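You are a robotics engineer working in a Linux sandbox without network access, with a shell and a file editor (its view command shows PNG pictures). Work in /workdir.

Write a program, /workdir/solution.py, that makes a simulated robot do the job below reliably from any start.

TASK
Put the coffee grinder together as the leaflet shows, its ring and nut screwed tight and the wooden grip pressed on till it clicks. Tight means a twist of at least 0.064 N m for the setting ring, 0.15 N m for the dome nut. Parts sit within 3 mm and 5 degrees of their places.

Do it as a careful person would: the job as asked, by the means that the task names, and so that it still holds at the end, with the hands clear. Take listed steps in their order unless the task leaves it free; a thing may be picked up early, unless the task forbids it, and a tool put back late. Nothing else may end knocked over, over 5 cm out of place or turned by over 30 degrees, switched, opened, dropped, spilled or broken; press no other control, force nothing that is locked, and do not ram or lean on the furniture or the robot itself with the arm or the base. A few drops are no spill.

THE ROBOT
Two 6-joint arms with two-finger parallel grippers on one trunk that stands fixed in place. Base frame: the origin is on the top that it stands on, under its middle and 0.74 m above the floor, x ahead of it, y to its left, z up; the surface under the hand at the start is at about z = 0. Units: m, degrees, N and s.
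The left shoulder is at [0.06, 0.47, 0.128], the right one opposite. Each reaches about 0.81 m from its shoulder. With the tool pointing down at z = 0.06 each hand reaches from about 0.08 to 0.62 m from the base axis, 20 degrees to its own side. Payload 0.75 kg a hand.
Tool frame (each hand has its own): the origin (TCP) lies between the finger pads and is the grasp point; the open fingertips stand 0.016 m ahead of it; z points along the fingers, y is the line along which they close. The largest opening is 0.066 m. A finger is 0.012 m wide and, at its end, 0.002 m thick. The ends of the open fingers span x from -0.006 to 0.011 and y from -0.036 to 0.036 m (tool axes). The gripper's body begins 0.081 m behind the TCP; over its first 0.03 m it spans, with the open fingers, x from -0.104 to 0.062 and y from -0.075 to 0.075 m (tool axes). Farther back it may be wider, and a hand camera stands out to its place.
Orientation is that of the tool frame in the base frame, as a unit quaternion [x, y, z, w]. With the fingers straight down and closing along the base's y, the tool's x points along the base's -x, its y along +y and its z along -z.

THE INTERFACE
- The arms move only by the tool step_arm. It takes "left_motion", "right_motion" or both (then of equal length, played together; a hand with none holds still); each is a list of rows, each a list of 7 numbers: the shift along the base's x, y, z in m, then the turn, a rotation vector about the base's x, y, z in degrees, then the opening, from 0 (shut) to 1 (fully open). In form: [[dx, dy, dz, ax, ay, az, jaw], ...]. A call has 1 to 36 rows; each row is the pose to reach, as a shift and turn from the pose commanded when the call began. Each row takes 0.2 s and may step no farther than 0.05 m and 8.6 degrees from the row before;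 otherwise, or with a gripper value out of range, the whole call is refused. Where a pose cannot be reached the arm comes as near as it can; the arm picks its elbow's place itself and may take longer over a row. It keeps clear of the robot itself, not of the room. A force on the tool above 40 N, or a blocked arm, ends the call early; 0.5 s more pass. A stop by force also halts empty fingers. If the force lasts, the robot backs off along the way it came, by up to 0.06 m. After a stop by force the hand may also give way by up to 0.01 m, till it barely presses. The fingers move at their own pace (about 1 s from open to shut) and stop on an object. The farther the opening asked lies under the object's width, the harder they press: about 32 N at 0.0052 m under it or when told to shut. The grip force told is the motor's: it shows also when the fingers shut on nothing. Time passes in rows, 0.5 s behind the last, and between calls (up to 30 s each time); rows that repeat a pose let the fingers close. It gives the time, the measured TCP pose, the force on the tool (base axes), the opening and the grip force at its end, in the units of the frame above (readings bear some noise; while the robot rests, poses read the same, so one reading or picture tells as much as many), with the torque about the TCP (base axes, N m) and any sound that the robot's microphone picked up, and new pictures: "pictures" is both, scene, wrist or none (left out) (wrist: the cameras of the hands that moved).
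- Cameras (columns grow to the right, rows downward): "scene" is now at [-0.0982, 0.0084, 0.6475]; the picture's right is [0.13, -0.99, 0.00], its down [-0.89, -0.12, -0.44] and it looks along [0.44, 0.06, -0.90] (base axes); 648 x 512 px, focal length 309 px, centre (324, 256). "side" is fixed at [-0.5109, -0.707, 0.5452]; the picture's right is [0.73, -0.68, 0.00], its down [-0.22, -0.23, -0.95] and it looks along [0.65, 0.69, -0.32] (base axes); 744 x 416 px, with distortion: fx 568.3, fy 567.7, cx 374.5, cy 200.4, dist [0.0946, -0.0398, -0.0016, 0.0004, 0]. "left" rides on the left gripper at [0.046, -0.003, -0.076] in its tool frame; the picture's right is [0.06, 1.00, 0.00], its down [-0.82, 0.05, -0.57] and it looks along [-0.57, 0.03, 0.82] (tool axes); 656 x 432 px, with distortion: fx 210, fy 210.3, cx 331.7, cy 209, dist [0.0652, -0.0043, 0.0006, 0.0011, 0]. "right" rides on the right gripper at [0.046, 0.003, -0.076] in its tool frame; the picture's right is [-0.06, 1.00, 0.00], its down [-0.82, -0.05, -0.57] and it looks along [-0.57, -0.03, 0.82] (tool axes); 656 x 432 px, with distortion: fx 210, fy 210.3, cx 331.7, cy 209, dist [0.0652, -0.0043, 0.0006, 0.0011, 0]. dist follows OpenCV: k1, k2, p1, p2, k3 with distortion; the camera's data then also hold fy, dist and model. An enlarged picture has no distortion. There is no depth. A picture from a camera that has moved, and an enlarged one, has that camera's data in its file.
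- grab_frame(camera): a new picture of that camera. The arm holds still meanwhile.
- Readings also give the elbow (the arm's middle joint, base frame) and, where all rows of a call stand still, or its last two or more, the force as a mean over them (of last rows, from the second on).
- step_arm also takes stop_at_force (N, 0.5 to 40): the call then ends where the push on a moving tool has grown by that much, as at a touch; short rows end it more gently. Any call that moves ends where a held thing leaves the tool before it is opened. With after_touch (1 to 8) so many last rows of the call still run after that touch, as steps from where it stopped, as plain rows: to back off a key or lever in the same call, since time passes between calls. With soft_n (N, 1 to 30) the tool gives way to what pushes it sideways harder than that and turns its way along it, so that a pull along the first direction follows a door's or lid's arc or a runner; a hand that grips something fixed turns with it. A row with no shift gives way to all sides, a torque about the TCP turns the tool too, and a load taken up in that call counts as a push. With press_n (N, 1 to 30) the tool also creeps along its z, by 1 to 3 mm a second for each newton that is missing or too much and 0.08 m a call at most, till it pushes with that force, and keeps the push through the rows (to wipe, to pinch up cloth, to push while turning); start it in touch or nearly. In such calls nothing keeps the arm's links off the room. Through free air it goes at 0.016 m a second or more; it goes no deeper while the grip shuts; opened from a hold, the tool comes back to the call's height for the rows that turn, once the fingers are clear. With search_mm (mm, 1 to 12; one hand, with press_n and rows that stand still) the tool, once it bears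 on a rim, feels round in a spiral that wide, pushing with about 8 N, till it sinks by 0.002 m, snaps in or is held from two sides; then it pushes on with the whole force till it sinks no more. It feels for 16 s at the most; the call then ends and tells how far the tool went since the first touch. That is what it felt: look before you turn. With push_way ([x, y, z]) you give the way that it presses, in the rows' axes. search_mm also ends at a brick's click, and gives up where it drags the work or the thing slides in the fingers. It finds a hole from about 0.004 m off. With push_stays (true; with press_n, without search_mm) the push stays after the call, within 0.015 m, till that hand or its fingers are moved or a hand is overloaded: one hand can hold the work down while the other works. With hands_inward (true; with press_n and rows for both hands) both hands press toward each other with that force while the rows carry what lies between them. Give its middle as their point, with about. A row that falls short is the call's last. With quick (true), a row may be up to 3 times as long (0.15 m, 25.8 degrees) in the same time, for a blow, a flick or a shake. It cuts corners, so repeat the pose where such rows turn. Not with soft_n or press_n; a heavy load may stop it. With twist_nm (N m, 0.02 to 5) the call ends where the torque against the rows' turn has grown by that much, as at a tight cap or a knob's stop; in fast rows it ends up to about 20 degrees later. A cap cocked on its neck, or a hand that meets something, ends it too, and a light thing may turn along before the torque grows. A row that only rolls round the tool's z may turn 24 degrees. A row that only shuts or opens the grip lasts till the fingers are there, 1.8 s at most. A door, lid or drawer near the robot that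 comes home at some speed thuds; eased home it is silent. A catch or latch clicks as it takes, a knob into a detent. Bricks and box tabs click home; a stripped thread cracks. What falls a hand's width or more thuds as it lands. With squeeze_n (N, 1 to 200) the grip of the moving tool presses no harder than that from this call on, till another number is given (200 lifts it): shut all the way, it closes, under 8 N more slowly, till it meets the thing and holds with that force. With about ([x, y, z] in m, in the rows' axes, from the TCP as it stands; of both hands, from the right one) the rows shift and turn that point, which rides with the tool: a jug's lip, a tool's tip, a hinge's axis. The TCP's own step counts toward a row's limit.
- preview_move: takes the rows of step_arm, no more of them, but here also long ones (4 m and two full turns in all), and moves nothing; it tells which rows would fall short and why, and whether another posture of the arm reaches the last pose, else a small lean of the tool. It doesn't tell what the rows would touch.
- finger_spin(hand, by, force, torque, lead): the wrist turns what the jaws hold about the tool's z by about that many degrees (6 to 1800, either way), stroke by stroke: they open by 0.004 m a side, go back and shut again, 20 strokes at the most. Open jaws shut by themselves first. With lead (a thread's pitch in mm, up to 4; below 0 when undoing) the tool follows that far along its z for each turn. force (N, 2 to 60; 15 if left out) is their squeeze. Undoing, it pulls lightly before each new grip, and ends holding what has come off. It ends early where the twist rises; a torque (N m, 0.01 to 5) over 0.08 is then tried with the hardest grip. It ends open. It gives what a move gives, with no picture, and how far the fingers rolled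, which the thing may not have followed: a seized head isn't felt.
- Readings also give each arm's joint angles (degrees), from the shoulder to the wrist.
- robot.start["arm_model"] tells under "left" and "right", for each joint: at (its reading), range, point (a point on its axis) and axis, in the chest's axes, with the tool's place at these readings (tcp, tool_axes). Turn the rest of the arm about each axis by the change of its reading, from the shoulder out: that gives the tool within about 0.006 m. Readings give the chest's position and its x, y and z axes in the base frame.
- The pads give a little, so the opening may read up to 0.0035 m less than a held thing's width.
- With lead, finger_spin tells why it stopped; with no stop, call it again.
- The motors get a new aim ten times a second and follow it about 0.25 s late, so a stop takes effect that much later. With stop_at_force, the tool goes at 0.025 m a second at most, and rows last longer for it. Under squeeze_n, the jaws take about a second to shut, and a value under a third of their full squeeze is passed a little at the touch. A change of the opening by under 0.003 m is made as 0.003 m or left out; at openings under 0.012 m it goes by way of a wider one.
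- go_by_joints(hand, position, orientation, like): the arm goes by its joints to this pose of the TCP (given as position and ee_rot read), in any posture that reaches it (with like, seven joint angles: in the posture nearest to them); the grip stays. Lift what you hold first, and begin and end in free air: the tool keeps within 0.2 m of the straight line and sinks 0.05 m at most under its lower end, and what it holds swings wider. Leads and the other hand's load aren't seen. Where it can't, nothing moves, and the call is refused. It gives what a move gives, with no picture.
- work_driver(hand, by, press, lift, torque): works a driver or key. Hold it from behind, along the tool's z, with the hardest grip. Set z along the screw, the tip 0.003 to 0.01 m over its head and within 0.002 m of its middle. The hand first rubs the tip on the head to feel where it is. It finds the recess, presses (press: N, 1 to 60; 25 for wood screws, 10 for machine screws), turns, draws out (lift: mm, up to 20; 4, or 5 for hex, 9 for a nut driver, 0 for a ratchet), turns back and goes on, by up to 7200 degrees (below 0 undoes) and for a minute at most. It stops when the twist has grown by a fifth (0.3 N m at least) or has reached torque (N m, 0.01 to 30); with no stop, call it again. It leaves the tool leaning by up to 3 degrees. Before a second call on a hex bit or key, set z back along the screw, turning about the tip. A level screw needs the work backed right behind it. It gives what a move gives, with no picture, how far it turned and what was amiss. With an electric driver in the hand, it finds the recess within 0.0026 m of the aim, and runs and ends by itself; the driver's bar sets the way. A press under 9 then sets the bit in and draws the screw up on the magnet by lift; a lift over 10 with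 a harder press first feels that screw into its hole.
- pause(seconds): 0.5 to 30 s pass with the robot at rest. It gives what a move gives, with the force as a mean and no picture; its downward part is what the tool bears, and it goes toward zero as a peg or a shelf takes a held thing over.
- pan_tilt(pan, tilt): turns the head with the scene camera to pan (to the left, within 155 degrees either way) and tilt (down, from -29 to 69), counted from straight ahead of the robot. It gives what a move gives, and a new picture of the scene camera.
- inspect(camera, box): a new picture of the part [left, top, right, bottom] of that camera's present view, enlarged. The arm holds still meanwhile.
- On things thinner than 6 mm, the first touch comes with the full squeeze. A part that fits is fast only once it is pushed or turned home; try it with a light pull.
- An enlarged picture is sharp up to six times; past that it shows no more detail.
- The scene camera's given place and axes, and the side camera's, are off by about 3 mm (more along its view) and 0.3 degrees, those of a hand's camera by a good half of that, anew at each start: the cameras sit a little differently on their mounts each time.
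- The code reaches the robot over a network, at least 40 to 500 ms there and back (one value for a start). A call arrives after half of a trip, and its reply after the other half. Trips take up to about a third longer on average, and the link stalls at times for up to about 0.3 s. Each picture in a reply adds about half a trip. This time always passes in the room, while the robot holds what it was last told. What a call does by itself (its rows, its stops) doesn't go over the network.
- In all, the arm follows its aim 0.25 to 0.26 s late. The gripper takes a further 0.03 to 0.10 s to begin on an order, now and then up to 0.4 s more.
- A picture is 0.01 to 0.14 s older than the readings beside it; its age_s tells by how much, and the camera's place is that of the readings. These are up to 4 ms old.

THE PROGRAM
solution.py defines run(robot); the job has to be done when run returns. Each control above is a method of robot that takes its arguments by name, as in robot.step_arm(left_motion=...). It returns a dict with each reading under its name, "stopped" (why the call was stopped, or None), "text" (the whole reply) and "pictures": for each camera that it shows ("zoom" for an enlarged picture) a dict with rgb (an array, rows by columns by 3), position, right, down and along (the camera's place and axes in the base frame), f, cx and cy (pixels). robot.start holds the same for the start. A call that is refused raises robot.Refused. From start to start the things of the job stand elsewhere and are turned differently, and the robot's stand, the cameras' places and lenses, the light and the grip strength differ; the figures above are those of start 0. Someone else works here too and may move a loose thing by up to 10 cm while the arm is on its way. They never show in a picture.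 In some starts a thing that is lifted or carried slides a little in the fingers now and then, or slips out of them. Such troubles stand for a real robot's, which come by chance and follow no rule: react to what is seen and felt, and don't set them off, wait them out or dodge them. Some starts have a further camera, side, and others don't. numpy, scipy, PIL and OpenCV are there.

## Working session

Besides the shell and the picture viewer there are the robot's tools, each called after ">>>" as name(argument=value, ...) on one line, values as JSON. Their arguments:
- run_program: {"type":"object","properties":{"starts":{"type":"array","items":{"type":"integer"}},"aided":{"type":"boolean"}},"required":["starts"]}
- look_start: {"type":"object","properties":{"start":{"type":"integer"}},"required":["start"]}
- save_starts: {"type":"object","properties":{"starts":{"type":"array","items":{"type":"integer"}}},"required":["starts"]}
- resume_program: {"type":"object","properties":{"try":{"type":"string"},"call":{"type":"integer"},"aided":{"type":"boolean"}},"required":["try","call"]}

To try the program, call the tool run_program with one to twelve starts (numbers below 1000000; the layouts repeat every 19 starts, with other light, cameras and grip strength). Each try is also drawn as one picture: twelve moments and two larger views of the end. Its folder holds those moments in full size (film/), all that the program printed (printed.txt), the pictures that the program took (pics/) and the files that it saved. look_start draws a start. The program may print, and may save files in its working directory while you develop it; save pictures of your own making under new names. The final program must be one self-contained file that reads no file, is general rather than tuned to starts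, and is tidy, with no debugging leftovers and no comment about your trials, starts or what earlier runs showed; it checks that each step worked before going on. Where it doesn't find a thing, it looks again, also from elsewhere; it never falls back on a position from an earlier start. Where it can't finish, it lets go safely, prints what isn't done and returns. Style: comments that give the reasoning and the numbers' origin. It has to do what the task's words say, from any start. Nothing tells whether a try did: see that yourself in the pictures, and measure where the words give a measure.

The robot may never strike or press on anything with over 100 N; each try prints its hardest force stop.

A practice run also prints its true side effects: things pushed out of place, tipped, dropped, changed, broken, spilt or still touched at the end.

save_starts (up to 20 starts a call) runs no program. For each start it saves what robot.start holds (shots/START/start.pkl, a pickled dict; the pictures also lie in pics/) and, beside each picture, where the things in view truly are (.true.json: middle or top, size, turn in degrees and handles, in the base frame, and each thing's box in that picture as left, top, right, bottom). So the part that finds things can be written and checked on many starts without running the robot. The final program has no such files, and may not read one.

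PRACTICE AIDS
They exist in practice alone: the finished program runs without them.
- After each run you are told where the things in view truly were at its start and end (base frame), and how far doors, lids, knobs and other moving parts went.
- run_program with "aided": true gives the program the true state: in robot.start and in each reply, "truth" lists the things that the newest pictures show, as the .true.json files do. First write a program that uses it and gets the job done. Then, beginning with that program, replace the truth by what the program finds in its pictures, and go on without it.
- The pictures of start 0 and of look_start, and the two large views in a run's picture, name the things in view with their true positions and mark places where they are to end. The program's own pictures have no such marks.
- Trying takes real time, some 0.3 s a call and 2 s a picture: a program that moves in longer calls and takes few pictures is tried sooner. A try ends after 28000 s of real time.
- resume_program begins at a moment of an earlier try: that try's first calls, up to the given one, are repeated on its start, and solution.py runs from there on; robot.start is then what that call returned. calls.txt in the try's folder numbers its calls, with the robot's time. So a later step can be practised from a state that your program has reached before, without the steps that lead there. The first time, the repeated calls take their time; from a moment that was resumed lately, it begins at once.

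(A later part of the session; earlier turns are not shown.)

View /workdir/pics/a.png

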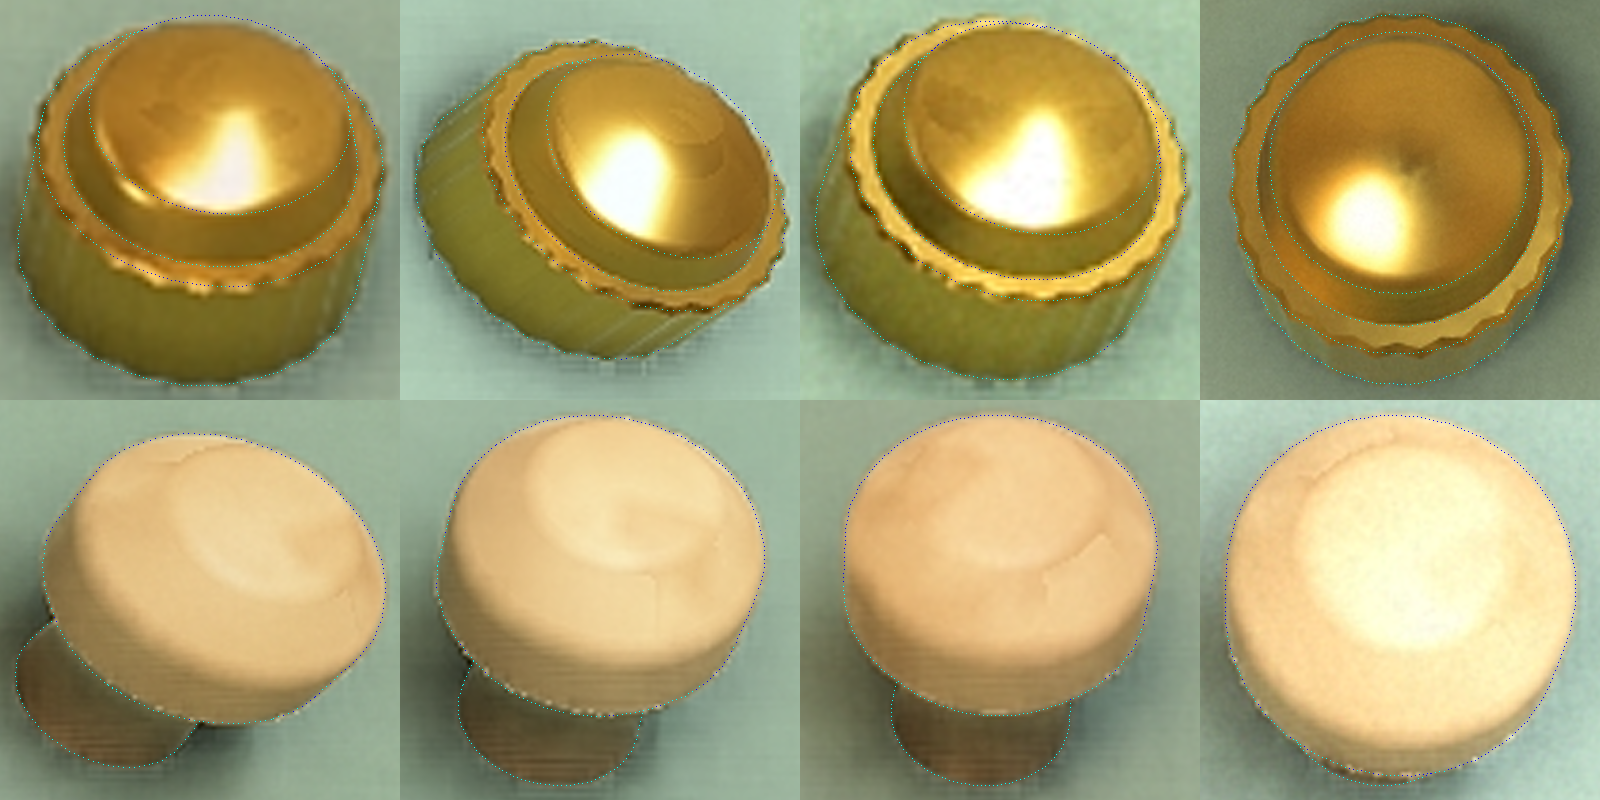

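```bash
cd /workdir/dev; wc -l src/*.py *.py; cat src/10_geo.py src/20_vis.py
```

```text
    98 src/10_geo.py
   275 src/20_vis.py
   129 src/30_parts.py
    71 src/40_belief.py
   273 src/50_arm.py
   208 src/60_cell.py
    62 src/70_hands.py
     9 a1.py
    11 a4.py
    10 a5.py
    13 a6.py
    27 a7.py
    17 an3.py
     9 build.py
    21 data.py
    18 e1.py
    44 e2.py
    43 e3.py
    51 e4.py
    15 e5.py
    15 e6.py
    44 ffit.py
    91 geo.py
    93 hooks.py
    34 kin1.py
    33 kin2.py
    36 kin3.py
    30 lay.py
    18 nfit.py
    81 parts0.py
    68 sfit.py
     8 sh.py
    16 t1.py
   275 vis.py
    16 x1.py
   105 x2.py
    14 x3.py
   132 x4.py
    83 xl2.py
   105 xl4.py
    85 xlib.py
  2786 total
import copy
import functools
import itertools

import numpy as np
import cv2
from scipy.spatial.transform import Rotation

rad, deg, norm = np.radians, np.degrees, np.linalg.norm
MM = 0.001
UP = np.array([0.0, 0.0, 1.0])


# ---------------------------------------------------------------------------------------------
# Poses, as 4 x 4 matrices
# ---------------------------------------------------------------------------------------------

def rot(vector):
    return cv2.Rodrigues(np.asarray(vector, float))[0]


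def rotvec(matrix):
    sine = np.array([matrix[2, 1] - matrix[1, 2], matrix[0, 2] - matrix[2, 0], matrix[1, 0] - matrix[0, 1]]) / 2
    if np.trace(matrix[:3, :3]) > 2.999:  # the filter asks for very many tiny turns
        return sine
    return Rotation.from_matrix(matrix[:3, :3]).as_rotvec()


def pose(position=(0, 0, 0), axes=None):
    out = np.eye(4)
    out[:3, 3] = position
    if axes is not None:
        out[:3, :3] = axes
    return out


def rx(angle):
    c, s = np.cos(angle), np.sin(angle)
    return np.array([[1, 0, 0], [0, c, -s], [0, s, c]])


def ry(angle):
    c, s = np.cos(angle), np.sin(angle)
    return np.array([[c, 0, s], [0, 1, 0], [-s, 0, c]])


def rz(angle):
    c, s = np.cos(angle), np.sin(angle)
    return np.array([[c, -s, 0], [s, c, 0], [0, 0, 1]])


def inv(frame):
    return pose(-frame[:3, :3].T @ frame[:3, 3], frame[:3, :3].T)


def apply(frame, points):
    return np.asarray(points, float) @ frame[:3, :3].T + frame[:3, 3]


def shifted(frame, shift):
    return pose(frame[:3, 3] + shift, frame[:3, :3])


def nudged(frame, step, about=None):
    """The frame after a shift step[:3] and a turn step[3:] about a point (its origin if none is given)."""
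    about = frame[:3, 3] if about is None else about
    turn = rot(step[3:])
    return pose(turn @ (frame[:3, 3] - about) + about + step[:3], turn @ frame[:3, :3])


def gap(start, end):
    """The step that takes one frame to another, in the form that nudged() takes."""
    return np.r_[end[:3, 3] - start[:3, 3], rotvec(end[:3, :3] @ start[:3, :3].T)]


def wrap(angle, period=2 * np.pi):
    return (angle + period / 2) % period - period / 2


def unit(vector):
    return np.asarray(vector, float) / (norm(vector, axis=-1, keepdims=True) + 1e-12)


def bearing(vector):
    return np.arctan2(vector[1], vector[0])


def yaw_of(frame):
    return bearing(frame[:3, 0])


def lean_of(frame):
    return np.arccos(np.clip(frame[2, 2], -1, 1))


def turn_between(a, b):
    """The shortest rotation that takes the direction a to the direction b."""
    return rot(unit(np.cross(a, b)) * np.arctan2(norm(np.cross(a, b)), np.dot(a, b)))
# ---------------------------------------------------------------------------------------------
# Shapes. Each solid is a stack of closed contours (mm) with equally many corners.
# ---------------------------------------------------------------------------------------------

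def circle(radius, z, n=40):
    # The corners stand a little proud, so that the polygon's mean radius is the true one.
    angle = np.arange(n) * 2 * np.pi / n
    radius = radius * (1 + (np.pi / n) ** 2 / 3)
    return np.column_stack([radius * np.cos(angle), radius * np.sin(angle), np.full(n, z)])


def lathe(profile, at=(0, 0, 0), n=40, axes=np.eye(3)):
    """A turned solid; the profile of (radius, z) runs outward, up and back in."""
    return np.array([circle(r, z, n) for r, z in profile]) @ axes.T + at


def level(outline, z):
    return np.column_stack([outline, np.full(len(outline), z)])


def slab(x0, x1, y0, y1, z0, z1, bevel=0.0):
    def outline(inset):
        return np.array([(x0 + inset, y0 + inset), (x1 - inset, y0 + inset), (x1 - inset, y1 - inset), (x0 + inset, y1 - inset)])
    middle = np.tile([(x0 + x1) / 2, (y0 + y1) / 2], (4, 1))
    sides = [(0, z0), (0, z1 - bevel), (bevel, z1)] if bevel else [(0, z0), (0, z1)]
    return np.array([level(middle, z0)] + [level(outline(i), z) for i, z in sides] + [level(middle, z1)])


def onto_square(outline, half):
    """For each corner of an outline the point of a square on the same ray from the middle."""
    return outline * half / np.abs(outline).max(axis=1, keepdims=True)


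class Shape:
    """A mesh that knows which of its edges show in a picture."""

    def __init__(self, *solids):
        corners, quads, edges, sides, self.solid_of = [], [], [], [], []
        v0 = f0 = 0
        for k, solid in enumerate(solids):
            m, n = solid.shape[:2]
            v = v0 + np.arange(m * n).reshape(m, n)
            f = f0 + np.arange((m - 1) * n).reshape(m - 1, n)
            w = np.roll(v, -1, axis=1)
            corners.append(solid.reshape(-1, 3) * MM)
            quads.append(np.stack([v[:-1], w[:-1], w[1:], v[1:]], -1).reshape(-1, 4))
            around = np.r_[f[-1:], f, f[:1]] if np.allclose(solid[0], solid[-1]) else np.r_[f[:1], f, f[-1:]]
            edges += [np.stack([v[:-1], v[1:]], -1).reshape(-1, 2), np.stack([v[:-1], w[:-1]], -1).reshape(-1, 2)]
            sides += [np.stack([f, np.roll(f, 1, axis=1)], -1).reshape(-1, 2), np.stack([around[:-2], around[1:-1]], -1).reshape(-1, 2)]
            v0, f0 = v0 + m * n, f0 + (m - 1) * n
        self.corners, quads = np.concatenate(corners), np.concatenate(quads)
        edges, sides = np.concatenate(edges), np.concatenate(sides)
        q = self.corners[quads]
        across = np.cross(q[:, 2] - q[:, 0], q[:, 3] - q[:, 1])
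        self.normals = unit(across * 1e6)
        self.offsets = np.sum(self.normals * q.mean(axis=1), axis=1)
        keep = (norm(np.diff(self.corners[edges], axis=1)[:, 0], axis=1) > 1e-6) & (norm(across, axis=1)[sides] > 1e-12).all(axis=1)
        bend = np.sum(self.normals[sides[:, 0]] * self.normals[sides[:, 1]], axis=1)
        keep &= bend < 0.9999
        self.edges, self.sides, self.sharp = edges[keep], sides[keep], bend[keep] < np.cos(rad(38))
        triangles = np.r_[quads[:, [0, 1, 2]], quads[:, [0, 2, 3]]]
        t = self.corners[triangles]
        self.triangles = triangles[norm(np.cross(t[:, 1] - t[:, 0], t[:, 2] - t[:, 0]), axis=1) > 1e-12]
        low, high = self.corners.min(axis=0), self.corners.max(axis=0)
        self.middle, self.size = (low + high) / 2, high - low
        self.reach = norm(self.corners - self.middle, axis=1).max()

    def outline(self, eye, spacing):
        """Points on the creases and silhouettes that face the eye, and the edges' directions."""
        front = (self.normals @ eye > self.offsets)[self.sides]
        rim = front[:, 0] != front[:, 1]
        use = np.flatnonzero(rim | (front[:, 0] & self.sharp))
        a, b = self.corners[self.edges[use, 0]], self.corners[self.edges[use, 1]]
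        length = norm(b - a, axis=1) * norm(np.cross(unit(b - a), unit(a - eye)), axis=1)
        end = np.cumsum(length)
        at = np.arange(spacing / 2, end[-1], spacing)
        k = np.searchsorted(end, at)
        share = 1 - (end[k] - at) / length[k]
        self.picked = use[k], share
        outward = unit(self.normals[self.sides[use[k]]].sum(axis=1))
        return a[k] + share[:, None] * (b - a)[k], unit(b - a)[k], outward, rim[use[k]]

    def hides(self, eye, points):
        """Which points lie behind the shape, seen from the eye (all in the shape's frame)."""
        hidden = np.zeros(len(points), bool)
        rays, to_middle = points - eye, self.middle - eye
        near = np.flatnonzero(norm(np.cross(unit(rays), to_middle), axis=1) < self.reach)
        if not len(near):
            return hidden
        a, b, c = (self.corners - eye)[self.triangles].transpose(1, 0, 2)
        planes = np.array([np.cross(a, b), np.cross(b, c), np.cross(c, a)])
        volume = np.sum(planes[0] * c, axis=1)
        planes = (planes[:, volume < 0] / volume[volume < 0, None]).astype(np.float32)
        for chunk in np.array_split(near, 1 + len(near) // 200):
            # The ray as a mix of the corners' rays: no weight below zero means that it passes
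            # through the triangle, and a sum above one that it ends behind it.
            u, v, w = rays[chunk].astype(np.float32) @ planes.transpose(0, 2, 1)
            hidden[chunk] = ((np.minimum(np.minimum(u, v), w) >= 0) & (u + v + w > 1.0005)).any(axis=1)
        return hidden


class Picture:
    """A picture without distortion, its lens, and the camera's pose as the robot gives it."""

    def __init__(self, data):
        self.rgb = np.ascontiguousarray(data['rgb'])
        self.f = np.array([data['f'], data.get('fy', data['f'])], float)
        self.centre = np.array([data['cx'], data['cy']], float) - PIXEL_ORIGIN
        if 'dist' in data:
            lens = np.array([[self.f[0], 0, self.centre[0]], [0, self.f[1], self.centre[1]], [0, 0, 1]])
            self.rgb = cv2.undistort(self.rgb, lens, np.array(data['dist'], float))
        axes = np.column_stack([data['right'], data['down'], data['along']])
        self.pose = pose(data['position'], Rotation.from_matrix(axes).as_matrix())
        self.size = np.array(self.rgb.shape[1::-1])
        self._slopes, self._shrunk, self._maps = {}, {}, None

    def pixels(self, points):
        """Where points given in the camera's frame show."""
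        return points[..., :2] / np.maximum(points[..., 2:], 1e-4) * self.f + self.centre

    def inside(self, pixels, margin=0):
        return ((pixels >= margin) & (pixels <= self.size - 1 - margin)).all(axis=-1)

    def slopes(self, blur):
        """The colours' change per pixel along x and y. The root lifts dark edges to match bright ones."""
        if blur not in self._slopes:
            tone = cv2.GaussianBlur(np.sqrt(self.rgb.astype(np.float32) + 12), (0, 0), blur)
            self._slopes[blur] = [cv2.Scharr(tone, cv2.CV_32F, *axis) * (blur / 32) for axis in ((1, 0), (0, 1))]
        return self._slopes[blur]

    def edge_strength(self, pixels, normals, blur):
        """How sharply the colour changes across given lines at given pixels, less any change along them."""
        grid = pixels.astype(np.float32)
        gx, gy = (cv2.remap(g, grid[..., 0], grid[..., 1], cv2.INTER_LINEAR) for g in self.slopes(blur))
        nx, ny = normals[:, None, :1].astype(np.float32), normals[:, None, 1:].astype(np.float32)
        return np.maximum(norm(gx * nx + gy * ny, axis=-1) - 1.5 * norm(gy * nx - gx * ny, axis=-1), 0)

    def shrunk(self, by):
        if by not in self._shrunk:
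            small = self._shrunk[by] = copy.copy(self)
            small.size, small.f, small.centre = self.size // by, self.f / by, (self.centre + 0.5) / by - 0.5
            small.rgb = cv2.resize(self.rgb[:small.size[1] * by, :small.size[0] * by], tuple(small.size), interpolation=cv2.INTER_AREA)
            small._slopes, small._shrunk, small._maps = {}, {}, None
        return self._shrunk[by]

    def edge_maps(self):
        """For eight directions, where an edge runs that way, spread by a pixel. The mean of the
        surroundings is taken off, so that print and wood grain don't fit everything."""
        if self._maps is None:
            gx, gy = self.slopes(0.8)
            xx, xy, yy = (np.sum(a * b, axis=2) for a, b in ((gx, gx), (gx, gy), (gy, gy)))
            self._maps = []
            for angle in np.arange(8) * np.pi / 8:
                c, s = np.cos(angle), np.sin(angle)
                across = np.maximum(c * c * xx + 2 * c * s * xy + s * s * yy, 0)
                strength = np.maximum(np.sqrt(across) - 1.3 * np.sqrt(np.maximum(xx + yy - across, 0)), 0)
                clear = strength / (strength + 2 * EDGE_FLOOR)
                clear = cv2.GaussianBlur(cv2.dilate(clear, np.ones((3, 3))), (0, 0), 0.6) + clear
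                self._maps.append((clear - 0.7 * cv2.blur(clear, (15, 15))).astype(np.float32))
            self._maps = np.array(self._maps)
        return self._maps


PIXEL_ORIGIN = 0.5


class Outline:
    """The points of a shape's edges that a camera can see. All poses are in the camera's frame."""

    def __init__(self, picture, shape, frame, others=(), step=4.0, most=500):
        self.picture = picture
        eye = inv(frame)[:3, 3]
        spacing = step * norm(shape.middle - eye) / picture.f[0]
        points, along, outward, rim = shape.outline(eye, spacing)
        self.picked = shape.picked
        seen = apply(frame, points)
        keep = np.flatnonzero(picture.inside(picture.pixels(seen), 3) & (seen[:, 2] > 0.01))
        keep = keep[::1 + len(keep) // (2 * most)]
        lifted = points + 0.12 * MM * outward
        keep = keep[~shape.hides(eye, lifted[keep])]
        self.whole = len(keep)
        for other, other_frame in others:
            back = inv(other_frame)
            keep = keep[~other.hides(back[:3, 3], apply(back @ frame, lifted[keep]))]
        self.keep = keep
        self.points, self.along, self.rim = points[keep], along[keep], rim[keep]

    def project(self, frame):
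        """The points in the camera's frame, their pixels and the edges' normals in the picture."""
        seen = apply(frame, self.points)
        pixels = self.picture.pixels(seen)
        tangent = unit(self.picture.pixels(seen + 1e-4 * self.along @ frame[:3, :3].T) - pixels)
        return seen, pixels, tangent[:, ::-1] * [-1, 1]

    def match(self, frame, radius, blur):
        """For each point the likeliest edge across it: how far off it lies, its weight, and how
        that distance changes as the point moves."""
        seen, pixels, normals = self.project(frame)
        offsets = np.linspace(-radius, radius, 2 * int(np.ceil(radius / max(0.5, blur / 2))) + 1)
        strength = self.picture.edge_strength(pixels[:, None] + offsets[:, None] * normals[:, None], normals, blur)
        before, here, after = strength[:, :-2], strength[:, 1:-1], strength[:, 2:]
        clear = here ** 2 / (here ** 2 + EDGE_FLOOR ** 2)
        merit = ((here > before) & (here >= after)) * clear * here ** 0.3 * np.exp(-2.5 * (offsets[1:-1] / radius) ** 2)
        rows, best = np.arange(len(pixels)), merit.argmax(axis=1)
        b, h, a = before[rows, best], here[rows, best], after[rows, best]
        distance = offsets[best + 1] + (offsets[1] - offsets[0]) * np.clip((a - b) / (2 * (2 * h - a - b) + 1e-9), -0.5, 0.5)
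        weight = clear[rows, best] * (merit[rows, best] > 0)
        flat = normals * self.picture.f / seen[:, 2:]
        gain = np.column_stack([flat, -np.sum(flat * seen[:, :2], axis=1) / seen[:, 2]])
        return seen, distance, weight, gain


EDGE_FLOOR = 0.12
SHAPE_ERROR = 0.2 * MM


def spread(shift, turn, axes=np.eye(3)):
    """A pose's covariance from its standard deviations (mm, degrees) along the given axes."""
    both = np.kron(np.eye(2), axes[:3, :3])
    return both @ np.diag(np.r_[np.ones(3) * shift * MM, np.ones(3) * rad(turn)] ** 2) @ both.T


def search(picture, shape, frames, radius, others=(), count=3):
    """Slides the outlines of the shape at the given poses over the picture, by up to the radius (m).
    Gives the best places as (score, pose)."""
    found = []
    for frame in frames:
        middle = apply(frame, shape.middle)
        scale = picture.f[0] / middle[2]
        small = picture.shrunk(int(max(1, min(scale * shape.reach / 22, scale * 1.5 * MM))))
        outline = Outline(small, shape, frame, others, step=1.5, most=120)
        if len(outline.points) < 12:
            continue
        _, pixels, normals = outline.project(frame)
        r = int(radius * small.f[0] / middle[2]) + 1
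        maps = np.pad(small.edge_maps(), ((0, 0), (r, r), (r, r)))
        bins = np.round(np.arctan2(normals[:, 1], normals[:, 0]) / (np.pi / 8)).astype(int) % 8
        score = np.zeros((2 * r + 1, 2 * r + 1), np.float32)
        for k, (u, v) in zip(bins, np.round(pixels).astype(int)):
            score += maps[k, v:v + 2 * r + 1, u:u + 2 * r + 1]
        rows, columns = np.nonzero(score == cv2.dilate(score, np.ones((5, 5))))
        for k in np.argsort(-score[rows, columns])[:count]:
            ray = middle / middle[2] + np.r_[(columns[k] - r, rows[k] - r) / small.f, 0]
            found.append((score[rows[k], columns[k]] / len(bins), shifted(frame, unit(ray) * norm(middle) - middle)))
    return sorted(found, key=lambda item: -item[0])[:count]


def refine(pictures, shape, frame, expected, doubt, others=(), slack=2 * MM):
    """Draws the shape's outline onto the edges in pictures taken from one place, from as far as the
    slack (m), while the expected pose pulls on it as its covariance says.
    Gives the pose, the share of the outline that lies on an edge, and what the pictures add to the
    inverse covariance."""
    prior = np.linalg.inv(doubt)
    scales = [p.f[0] / apply(frame, shape.middle)[2] for p in pictures]
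    while True:
        last = slack * max(scales) <= 2.5
        outlines = [Outline(p, shape, frame, others) for p in pictures]
        outlines = [(o, max(slack * scale, 2.5)) for o, scale in zip(outlines, scales) if len(o.points) > 8]
        if not outlines:
            return frame, 0.0, np.zeros((6, 6))
        for _ in range(3):
            told, pull, on_edge = np.zeros((6, 6)), np.zeros(6), []
            for outline, radius in outlines:
                seen, distance, weight, gain = outline.match(frame, radius, 0.8 if radius < 5 else 1.5 if radius < 12 else 3.0)
                slope = np.hstack([gain, np.cross(seen - frame[:3, 3], gain)])
                on_edge.append(weight * (np.abs(distance) < 1.5))
                # Neighbouring points err together, so a whole outline counts as some 40 readings.
                noise = (0.25 * radius) ** 2 + (SHAPE_ERROR * max(scales)) ** 2
                weight = weight / (1 + (distance / (0.3 * radius)) ** 2) / noise * min(1, 40 / len(weight))
                told += slope.T @ (weight[:, None] * slope)
                pull += slope.T @ (weight * distance)
            frame = nudged(frame, np.linalg.solve(told + prior, pull + prior @ gap(frame, expected)))
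        if last:
            return frame, np.concatenate(on_edge).mean(), told
        slack /= 2
```

```bash
cd /workdir/dev; cat src/30_parts.py src/40_belief.py
```

```text
# ---------------------------------------------------------------------------------------------
# The parts. Sizes (mm) are measured from pictures; each part's origin is the middle of its foot.
# ---------------------------------------------------------------------------------------------

def body_solids():
    notch = np.arcsin(5 / 24)
    angles = np.r_[np.linspace(notch, np.pi / 4, 5), np.linspace(np.pi / 4, 3 * np.pi / 4, 13)[1:-1],
                   np.linspace(3 * np.pi / 4, np.pi - notch, 5)]
    half = np.r_[[(31, -5), (31, 5)], 24 * np.column_stack([np.cos(angles), np.sin(angles)])]
    pocket = np.r_[half, -half]
    edge = onto_square(pocket, 56)
    top = np.array([level(onto_square(pocket, 40), 75), level(edge, 75), level(edge, 88.8), level(pocket, 88.8),
                    level(pocket, 75), level(pocket * 0, 75)])
    rounded = np.array([(rz(k * np.pi / 2) @ ((57, 57, 0) + rz(angle) @ (3, 0, 0)))[:2] for k in range(4) for angle in rad([0, 30, 60, 90])])
    plate = np.array([level(rounded * half / 60, z) for half, z in
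                      ((0, 0), (57, 0), (58.5, 0.4), (59.6, 1.5), (60, 3), (60, 9), (59.6, 10.5), (58.5, 11.6), (57, 12), (0, 12))])
    pin = [(0, 88.8), (3, 88.8), (3, 95), (1.7, 98), (0, 98)]
    return [plate, top, slab(-48, -28.1, -48, 48, 12, 47.8), slab(28.1, 48, -48, 48, 12, 47.8), slab(-29, 29, 40, 47.9, 11, 49),
            slab(-48, 48, -48, 48, 47.8, 74.5), slab(-25, 25, -48.3, -47, 53.5, 69), lathe([(12, 75), (12, 75.2), (6.2, 75.2), (6.2, 75)], n=24),
            lathe(pin, (0, 40.1, 0), 12), lathe(pin, (0, -40.1, 0), 12)]


def drawer_solids():
    def wall(side, end):
        return np.array([(-26.85 + side, -29.6 + end), (26.85 - side, -29.6 + end), (26.85 - side, 56.6 - end), (-26.85 + side, 56.6 - end)])
    outer, inner = wall(0, 0), wall(3.3, 4.2)
    box = np.array([level(outer * 0, 0.4), level(outer, 0.4), level(outer, 33.8), level(inner, 33.8), level(inner, 3.2), level(inner * 0, 3.2)])
    knob = lathe([(0, 36.2), (3.8, 36.2), (3.8, 44.2), (8.6, 47.2), (8.6, 54.5), (5.6, 56.5), (0, 56.5)], (0, 0, 21.8), 20, rx(np.pi / 2))
    return [box, slab(-29.5, 29.5, -36.2, -29.6, 0, 40.4), knob]


def burr_solids():
    return [lathe([(16.9, 0), (22, 0), (23, 1), (23, 23), (22, 24), (16.9, 24), (16.9, 0)]),
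            slab(22, 29.4, -3.7, 3.7, 0.2, 8.3), slab(-29.4, -22, -3.7, 3.7, 0.2, 8.3)]


def shaft_solids():
    return [lathe([(0, 0), (4.5, 0), (4.5, 20), (14.85, 20), (14.85, 21.5), (8.5, 42), (4.95, 42), (4.95, 116), (3.95, 117), (0, 117)], n=24),
            slab(-3.4, 3.4, -3.4, 3.4, 117, 124), lathe([(0, 124), (2.95, 124), (2.95, 133), (1.95, 134), (0, 134)], n=20)]


def hopper_solids():
    eyelet = [(3.6, 0), (8, 0), (8, 2.6), (3.6, 2.6), (3.6, 0)]
    return [lathe([(24.1, 0), (28, 0), (28, 11), (37, 21.4), (46.9, 44), (46.9, 46), (45.1, 46), (35, 21.4), (24, 11), (24.1, 10), (24.1, 0)], n=48),
            lathe([(5.4, 32), (10.8, 32), (10.8, 52), (7.1, 52), (7.1, 60), (5.4, 60), (5.4, 32)], n=28),
            slab(9, 43.4, -4.8, 4.8, 38.6, 44.8), slab(-43.4, -9, -4.8, 4.8, 38.6, 44.8),
            lathe(eyelet, (0, 40, 0), 20), lathe(eyelet, (0, -40, 0), 20), slab(-5, 5, 26, 35, 0, 2.6), slab(-5, 5, -35, -26, 0, 2.6)]


def tube(inner, outer, height):
    return lathe([(inner, 0), (outer, 0), (outer, height), (inner, height), (inner, 0)], n=32)


def crank_solids():
    hub = circle(12, 0, 32)[:, :2]
    hole = onto_square(hub, 3.9)
    return [np.array([level(hole, 0), level(hub, 0), level(hub, 8), level(hole, 8), level(hole, 0)]), slab(10, 76, -5.5, 5.5, 0.3, 7.8),
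            lathe([(0, 0), (10.8, 0), (10.8, 7.9), (0, 7.9)], (85, 0, 0), 32),
            lathe([(0, 7.9), (3.4, 7.9), (3.4, 23.3), (2.4, 24.8), (0, 24.8)], (85, 0, 0), 16)]


def board_solids():
    return [slab(-54.8, 54.8, -109.7, 109.7, 0, 8), lathe([(0, 8), (14.7, 8), (14.7, 28), (0, 28)], (25, 80, 0), 24),
            lathe([(0, 8), (4.3, 8), (4.3, 20), (0, 20)], (-30, 80, 0), 16), slab(10, 40, -7, 1, 8, 16), slab(10, 40, -84, -76, 8, 16)]


def post(radius, z0, z1, x=0, y=0):
    """Obstacles are upright blocks with rounded corners: middle, half size and the corners' radius."""
    return np.array([x, y, (z0 + z1) / 2, radius, radius, (z1 - z0) / 2, radius]) * MM


def block(x0, x1, y0, y1, z0, z1):
    return np.array([(x0 + x1) / 2, (y0 + y1) / 2, (z0 + z1) / 2, (x1 - x0) / 2, (y1 - y0) / 2, (z1 - z0) / 2, 0]) * MM


class Part:
    """A thing's look and bulk, and how it is held: the point that comes between the fingertips, its
    width there, and the ways that the hand may face (degrees from the part's x; any, if none are given)."""

    def __init__(self, name, solids, blocks, hold=(0, 0, 0), width=0, facings=None, repeats=0):
        self.name, self.shape, self.blocks = name, Shape(*solids), np.array(blocks)
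        self.hold, self.width, self.facings = np.array(hold) * MM, width * MM, facings
        self.repeats = repeats  # how often it looks the same in one turn; 0 for a round part
        corners = np.unique(np.round(self.shape.corners / (4 * MM)), axis=0, return_index=True)[1]
        self.hull = self.shape.corners[corners[::1 + len(corners) // 120]]

    def __repr__(self):
        return self.name


BODY = Part('grinder body', body_solids(), [block(-60, 60, -60, 60, 0, 12), block(-56, 56, -56, 56, 0, 89), post(3, 89, 98, y=40), post(3, 89, 98, y=-40)],
            repeats=1)
DRAWER = Part('grounds drawer', drawer_solids(), [block(-27, 27, -30, 57, 0, 34), block(-30, 30, -36, -30, 0, 41), block(-9, 9, -57, -36, 13, 31)],
              (0, -6, 23), 53.7, (90, -90), repeats=1)
BURR = Part('ring burr', burr_solids(), [post(23, 0, 24), block(-29.5, 29.5, -4, 4, 0, 8.5)], (0, 0, 17.5), 46, repeats=2)
SHAFT = Part('burr shaft', shaft_solids(), [post(5, 0, 134), post(15, 20, 42)], (0, 0, 100), 10, repeats=4)
SPRING = Part('spring', [tube(6.4, 7.8, 23.5)], [post(8, 0, 24)], (0, 0, 16), 16)
HOPPER = Part('copper hopper', hopper_solids(), [post(47, 0, 46), post(11, 32, 52), post(7, 52, 60)], (0, 0, 40), 21.6, (0, 180), repeats=2)
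RING = Part('setting ring', [lathe([(7.5, 0), (15.5, 0), (15.5, 10.2), (12.9, 10.2), (12.9, 13), (5.95, 13), (5.95, 10.5), (7.5, 10), (7.5, 0)], n=32)],
            [post(15.5, 0, 13)], (0, 0, 3), 31)
WASHER = Part('star washer', [tube(5.96, 11.3, 4)] + [slab(11, 14.1, -1.66, 1.66, 0, 4) @ rz(k * np.pi / 4).T for k in range(8)],
              [post(14.2, 0, 4)], (0, 0, 0.5), 27, np.arange(8) * 45 + 22.5, repeats=8)
SPACER = Part('spacer', [lathe([(6.3, 0), (8.95, 0), (8.95, 12.1), (8.55, 12.5), (6.3, 12.5), (5.5, 11.7), (5.5, 0.8), (6.3, 0)], n=32)],
              [post(9, 0, 13)], (0, 0, 4), 18)
CRANK = Part('crank', crank_solids(), [post(12, 0, 8), block(0, 85, -5.5, 5.5, 0, 8), post(11, 0, 8, x=85), post(3.5, 8, 25, x=85)],
             (28, 0, 2.5), 11, (0, 180), repeats=1)
NUT = Part('dome nut', [lathe([(0, 0), (12.8, 0), (12.8, 10), (11.3, 10.5), (9.8, 11), (9, 14), (6, 17.3), (0, 19)], n=32)],
           [post(13, 0, 19)], (0, 0, 3), 25.6)
GRIP = Part('wooden grip', [lathe([(0, 0), (9, 0), (8.7, 10), (15.1, 19.5), (15.1, 28), (11, 34), (6, 36), (0, 36)], n=32)],
            [post(9, 0, 12), post(15.5, 12, 36)], (0, 0, 20), 30.2)
BOARD = Part('parts board', board_solids(), [block(-55, 55, -110, 110, 0, 8), post(15, 8, 29, 25, 80), post(4.5, 8, 24, -30, 80), post(8, 8, 18, -30, 20),
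                                             post(4.5, 8, 28, -30, 20), block(10, 40, -7, 1, 8, 16), block(10, 40, -84, -76, 8, 16)], repeats=1)
LEAFLET = Part('grinder leaflet', [slab(-210, 210, -96, 96, 0, 265)], [block(-210, 210, -96, 96, 0, 265)], repeats=1)
PARTS = [BODY, DRAWER, BURR, SHAFT, SPRING, HOPPER, RING, WASHER, SPACER, CRANK, NUT, GRIP]


def finger_section(z, opening):
    """A finger's cross section (mm, tool frame). It is a wedge, and its inner face falls back behind the tip."""
    back = 16 - z
    inner, outer = opening / MM / 2 + 0.1 * back, opening / MM / 2 + min(0.62 + 0.48 * back, 34)
    x0, x1 = -1.5 - 0.36 * back, 8.6 + 0.19 * back + 0.5 * max(back - 60, 0)
    return np.array([(x0, inner, z), (x1, inner, z), (x1, outer, z), (x0, outer, z)])


@functools.cache
def fingers(opening, length=90):
    sections = [finger_section(16 - back, opening) for back in sorted({length, min(length, 60), 0}, reverse=True)]
    solid = np.array(sections + [np.tile(sections[-1].mean(axis=0), (4, 1))])
    return Shape(solid, (solid * [1, -1, 1])[:, ::-1])
# ---------------------------------------------------------------------------------------------
# What is known, and how well
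# ---------------------------------------------------------------------------------------------

class Noting(dict):
    """Values that note which of them are read."""

    def __init__(self, values):
        super().__init__(values)
        self.read = set()

    def __getitem__(self, key):
        self.read.add(key)
        return super().__getitem__(key)


class Belief:
    """An extended Kalman filter over named poses and six-vectors. The parts, the cameras' mounts and
    the arms' errors are all in it, so each picture of a part also calibrates the arm that took it."""

    def __init__(self):
        self.values, self.slots, self.cov = {}, {}, np.zeros((0, 0))

    def put(self, key, value, cov):
        if key not in self.slots:
            self.slots[key] = slice(len(self.cov), len(self.cov) + 6)
            self.cov = np.pad(self.cov, (0, 6))
        slot = self.slots[key]
        self.values[key] = value
        self.cov[slot, :] = self.cov[:, slot] = 0
        self.cov[slot, slot] = cov

    def loosen(self, key, cov):
        self.cov[self.slots[key], self.slots[key]] += cov

    @staticmethod
    def moved(value, step):
        return nudged(value, step) if value.ndim == 2 else value + step

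    def linear(self, function):
        """The pose that the function makes of the values, and how it changes with them."""
        values = Noting(self.values)
        frame, slope = function(values), np.zeros((6, len(self.cov)))
        for key in values.read:
            steps = [function({**self.values, key: self.moved(self.values[key], step)}) for step in np.eye(6) * 1e-4]
            slope[:, self.slots[key]] = np.transpose([gap(frame, step) for step in steps]) / 1e-4
        return frame, slope

    def expect(self, function):
        frame, slope = self.linear(function)
        return frame, slope @ self.cov @ slope.T

    def derive(self, key, function):
        """Replaces a pose by a function of the values, as when a part changes hands."""
        frame, slope = self.linear(function)
        slot, shared = self.slots[key], slope @ self.cov
        self.values[key] = frame
        self.cov[slot, :], self.cov[:, slot] = shared, shared.T
        self.cov[slot, slot] = shared @ slope.T

    def learn(self, function, seen, told, pull=np.zeros(6), slop=np.zeros((6, 6))):
        """Takes in that the function's pose is near the one seen, with the inverse covariance told.
        The pull is the likelihood's gradient there, and the slop what the function leaves out."""
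        before, change = self.values, np.zeros(len(self.cov))
        for _ in range(3):
            frame, slope = self.linear(function)
            gain = self.cov @ slope.T @ np.linalg.inv(np.eye(6) + told @ (slope @ self.cov @ slope.T + slop))
            change = gain @ (told @ (gap(frame, seen) + slope @ change) + pull)
            self.values = {key: self.moved(value, change[self.slots[key]]) for key, value in before.items()}
        self.cov = self.cov - gain @ told @ slope @ self.cov
        self.cov = (self.cov + self.cov.T) / 2
```

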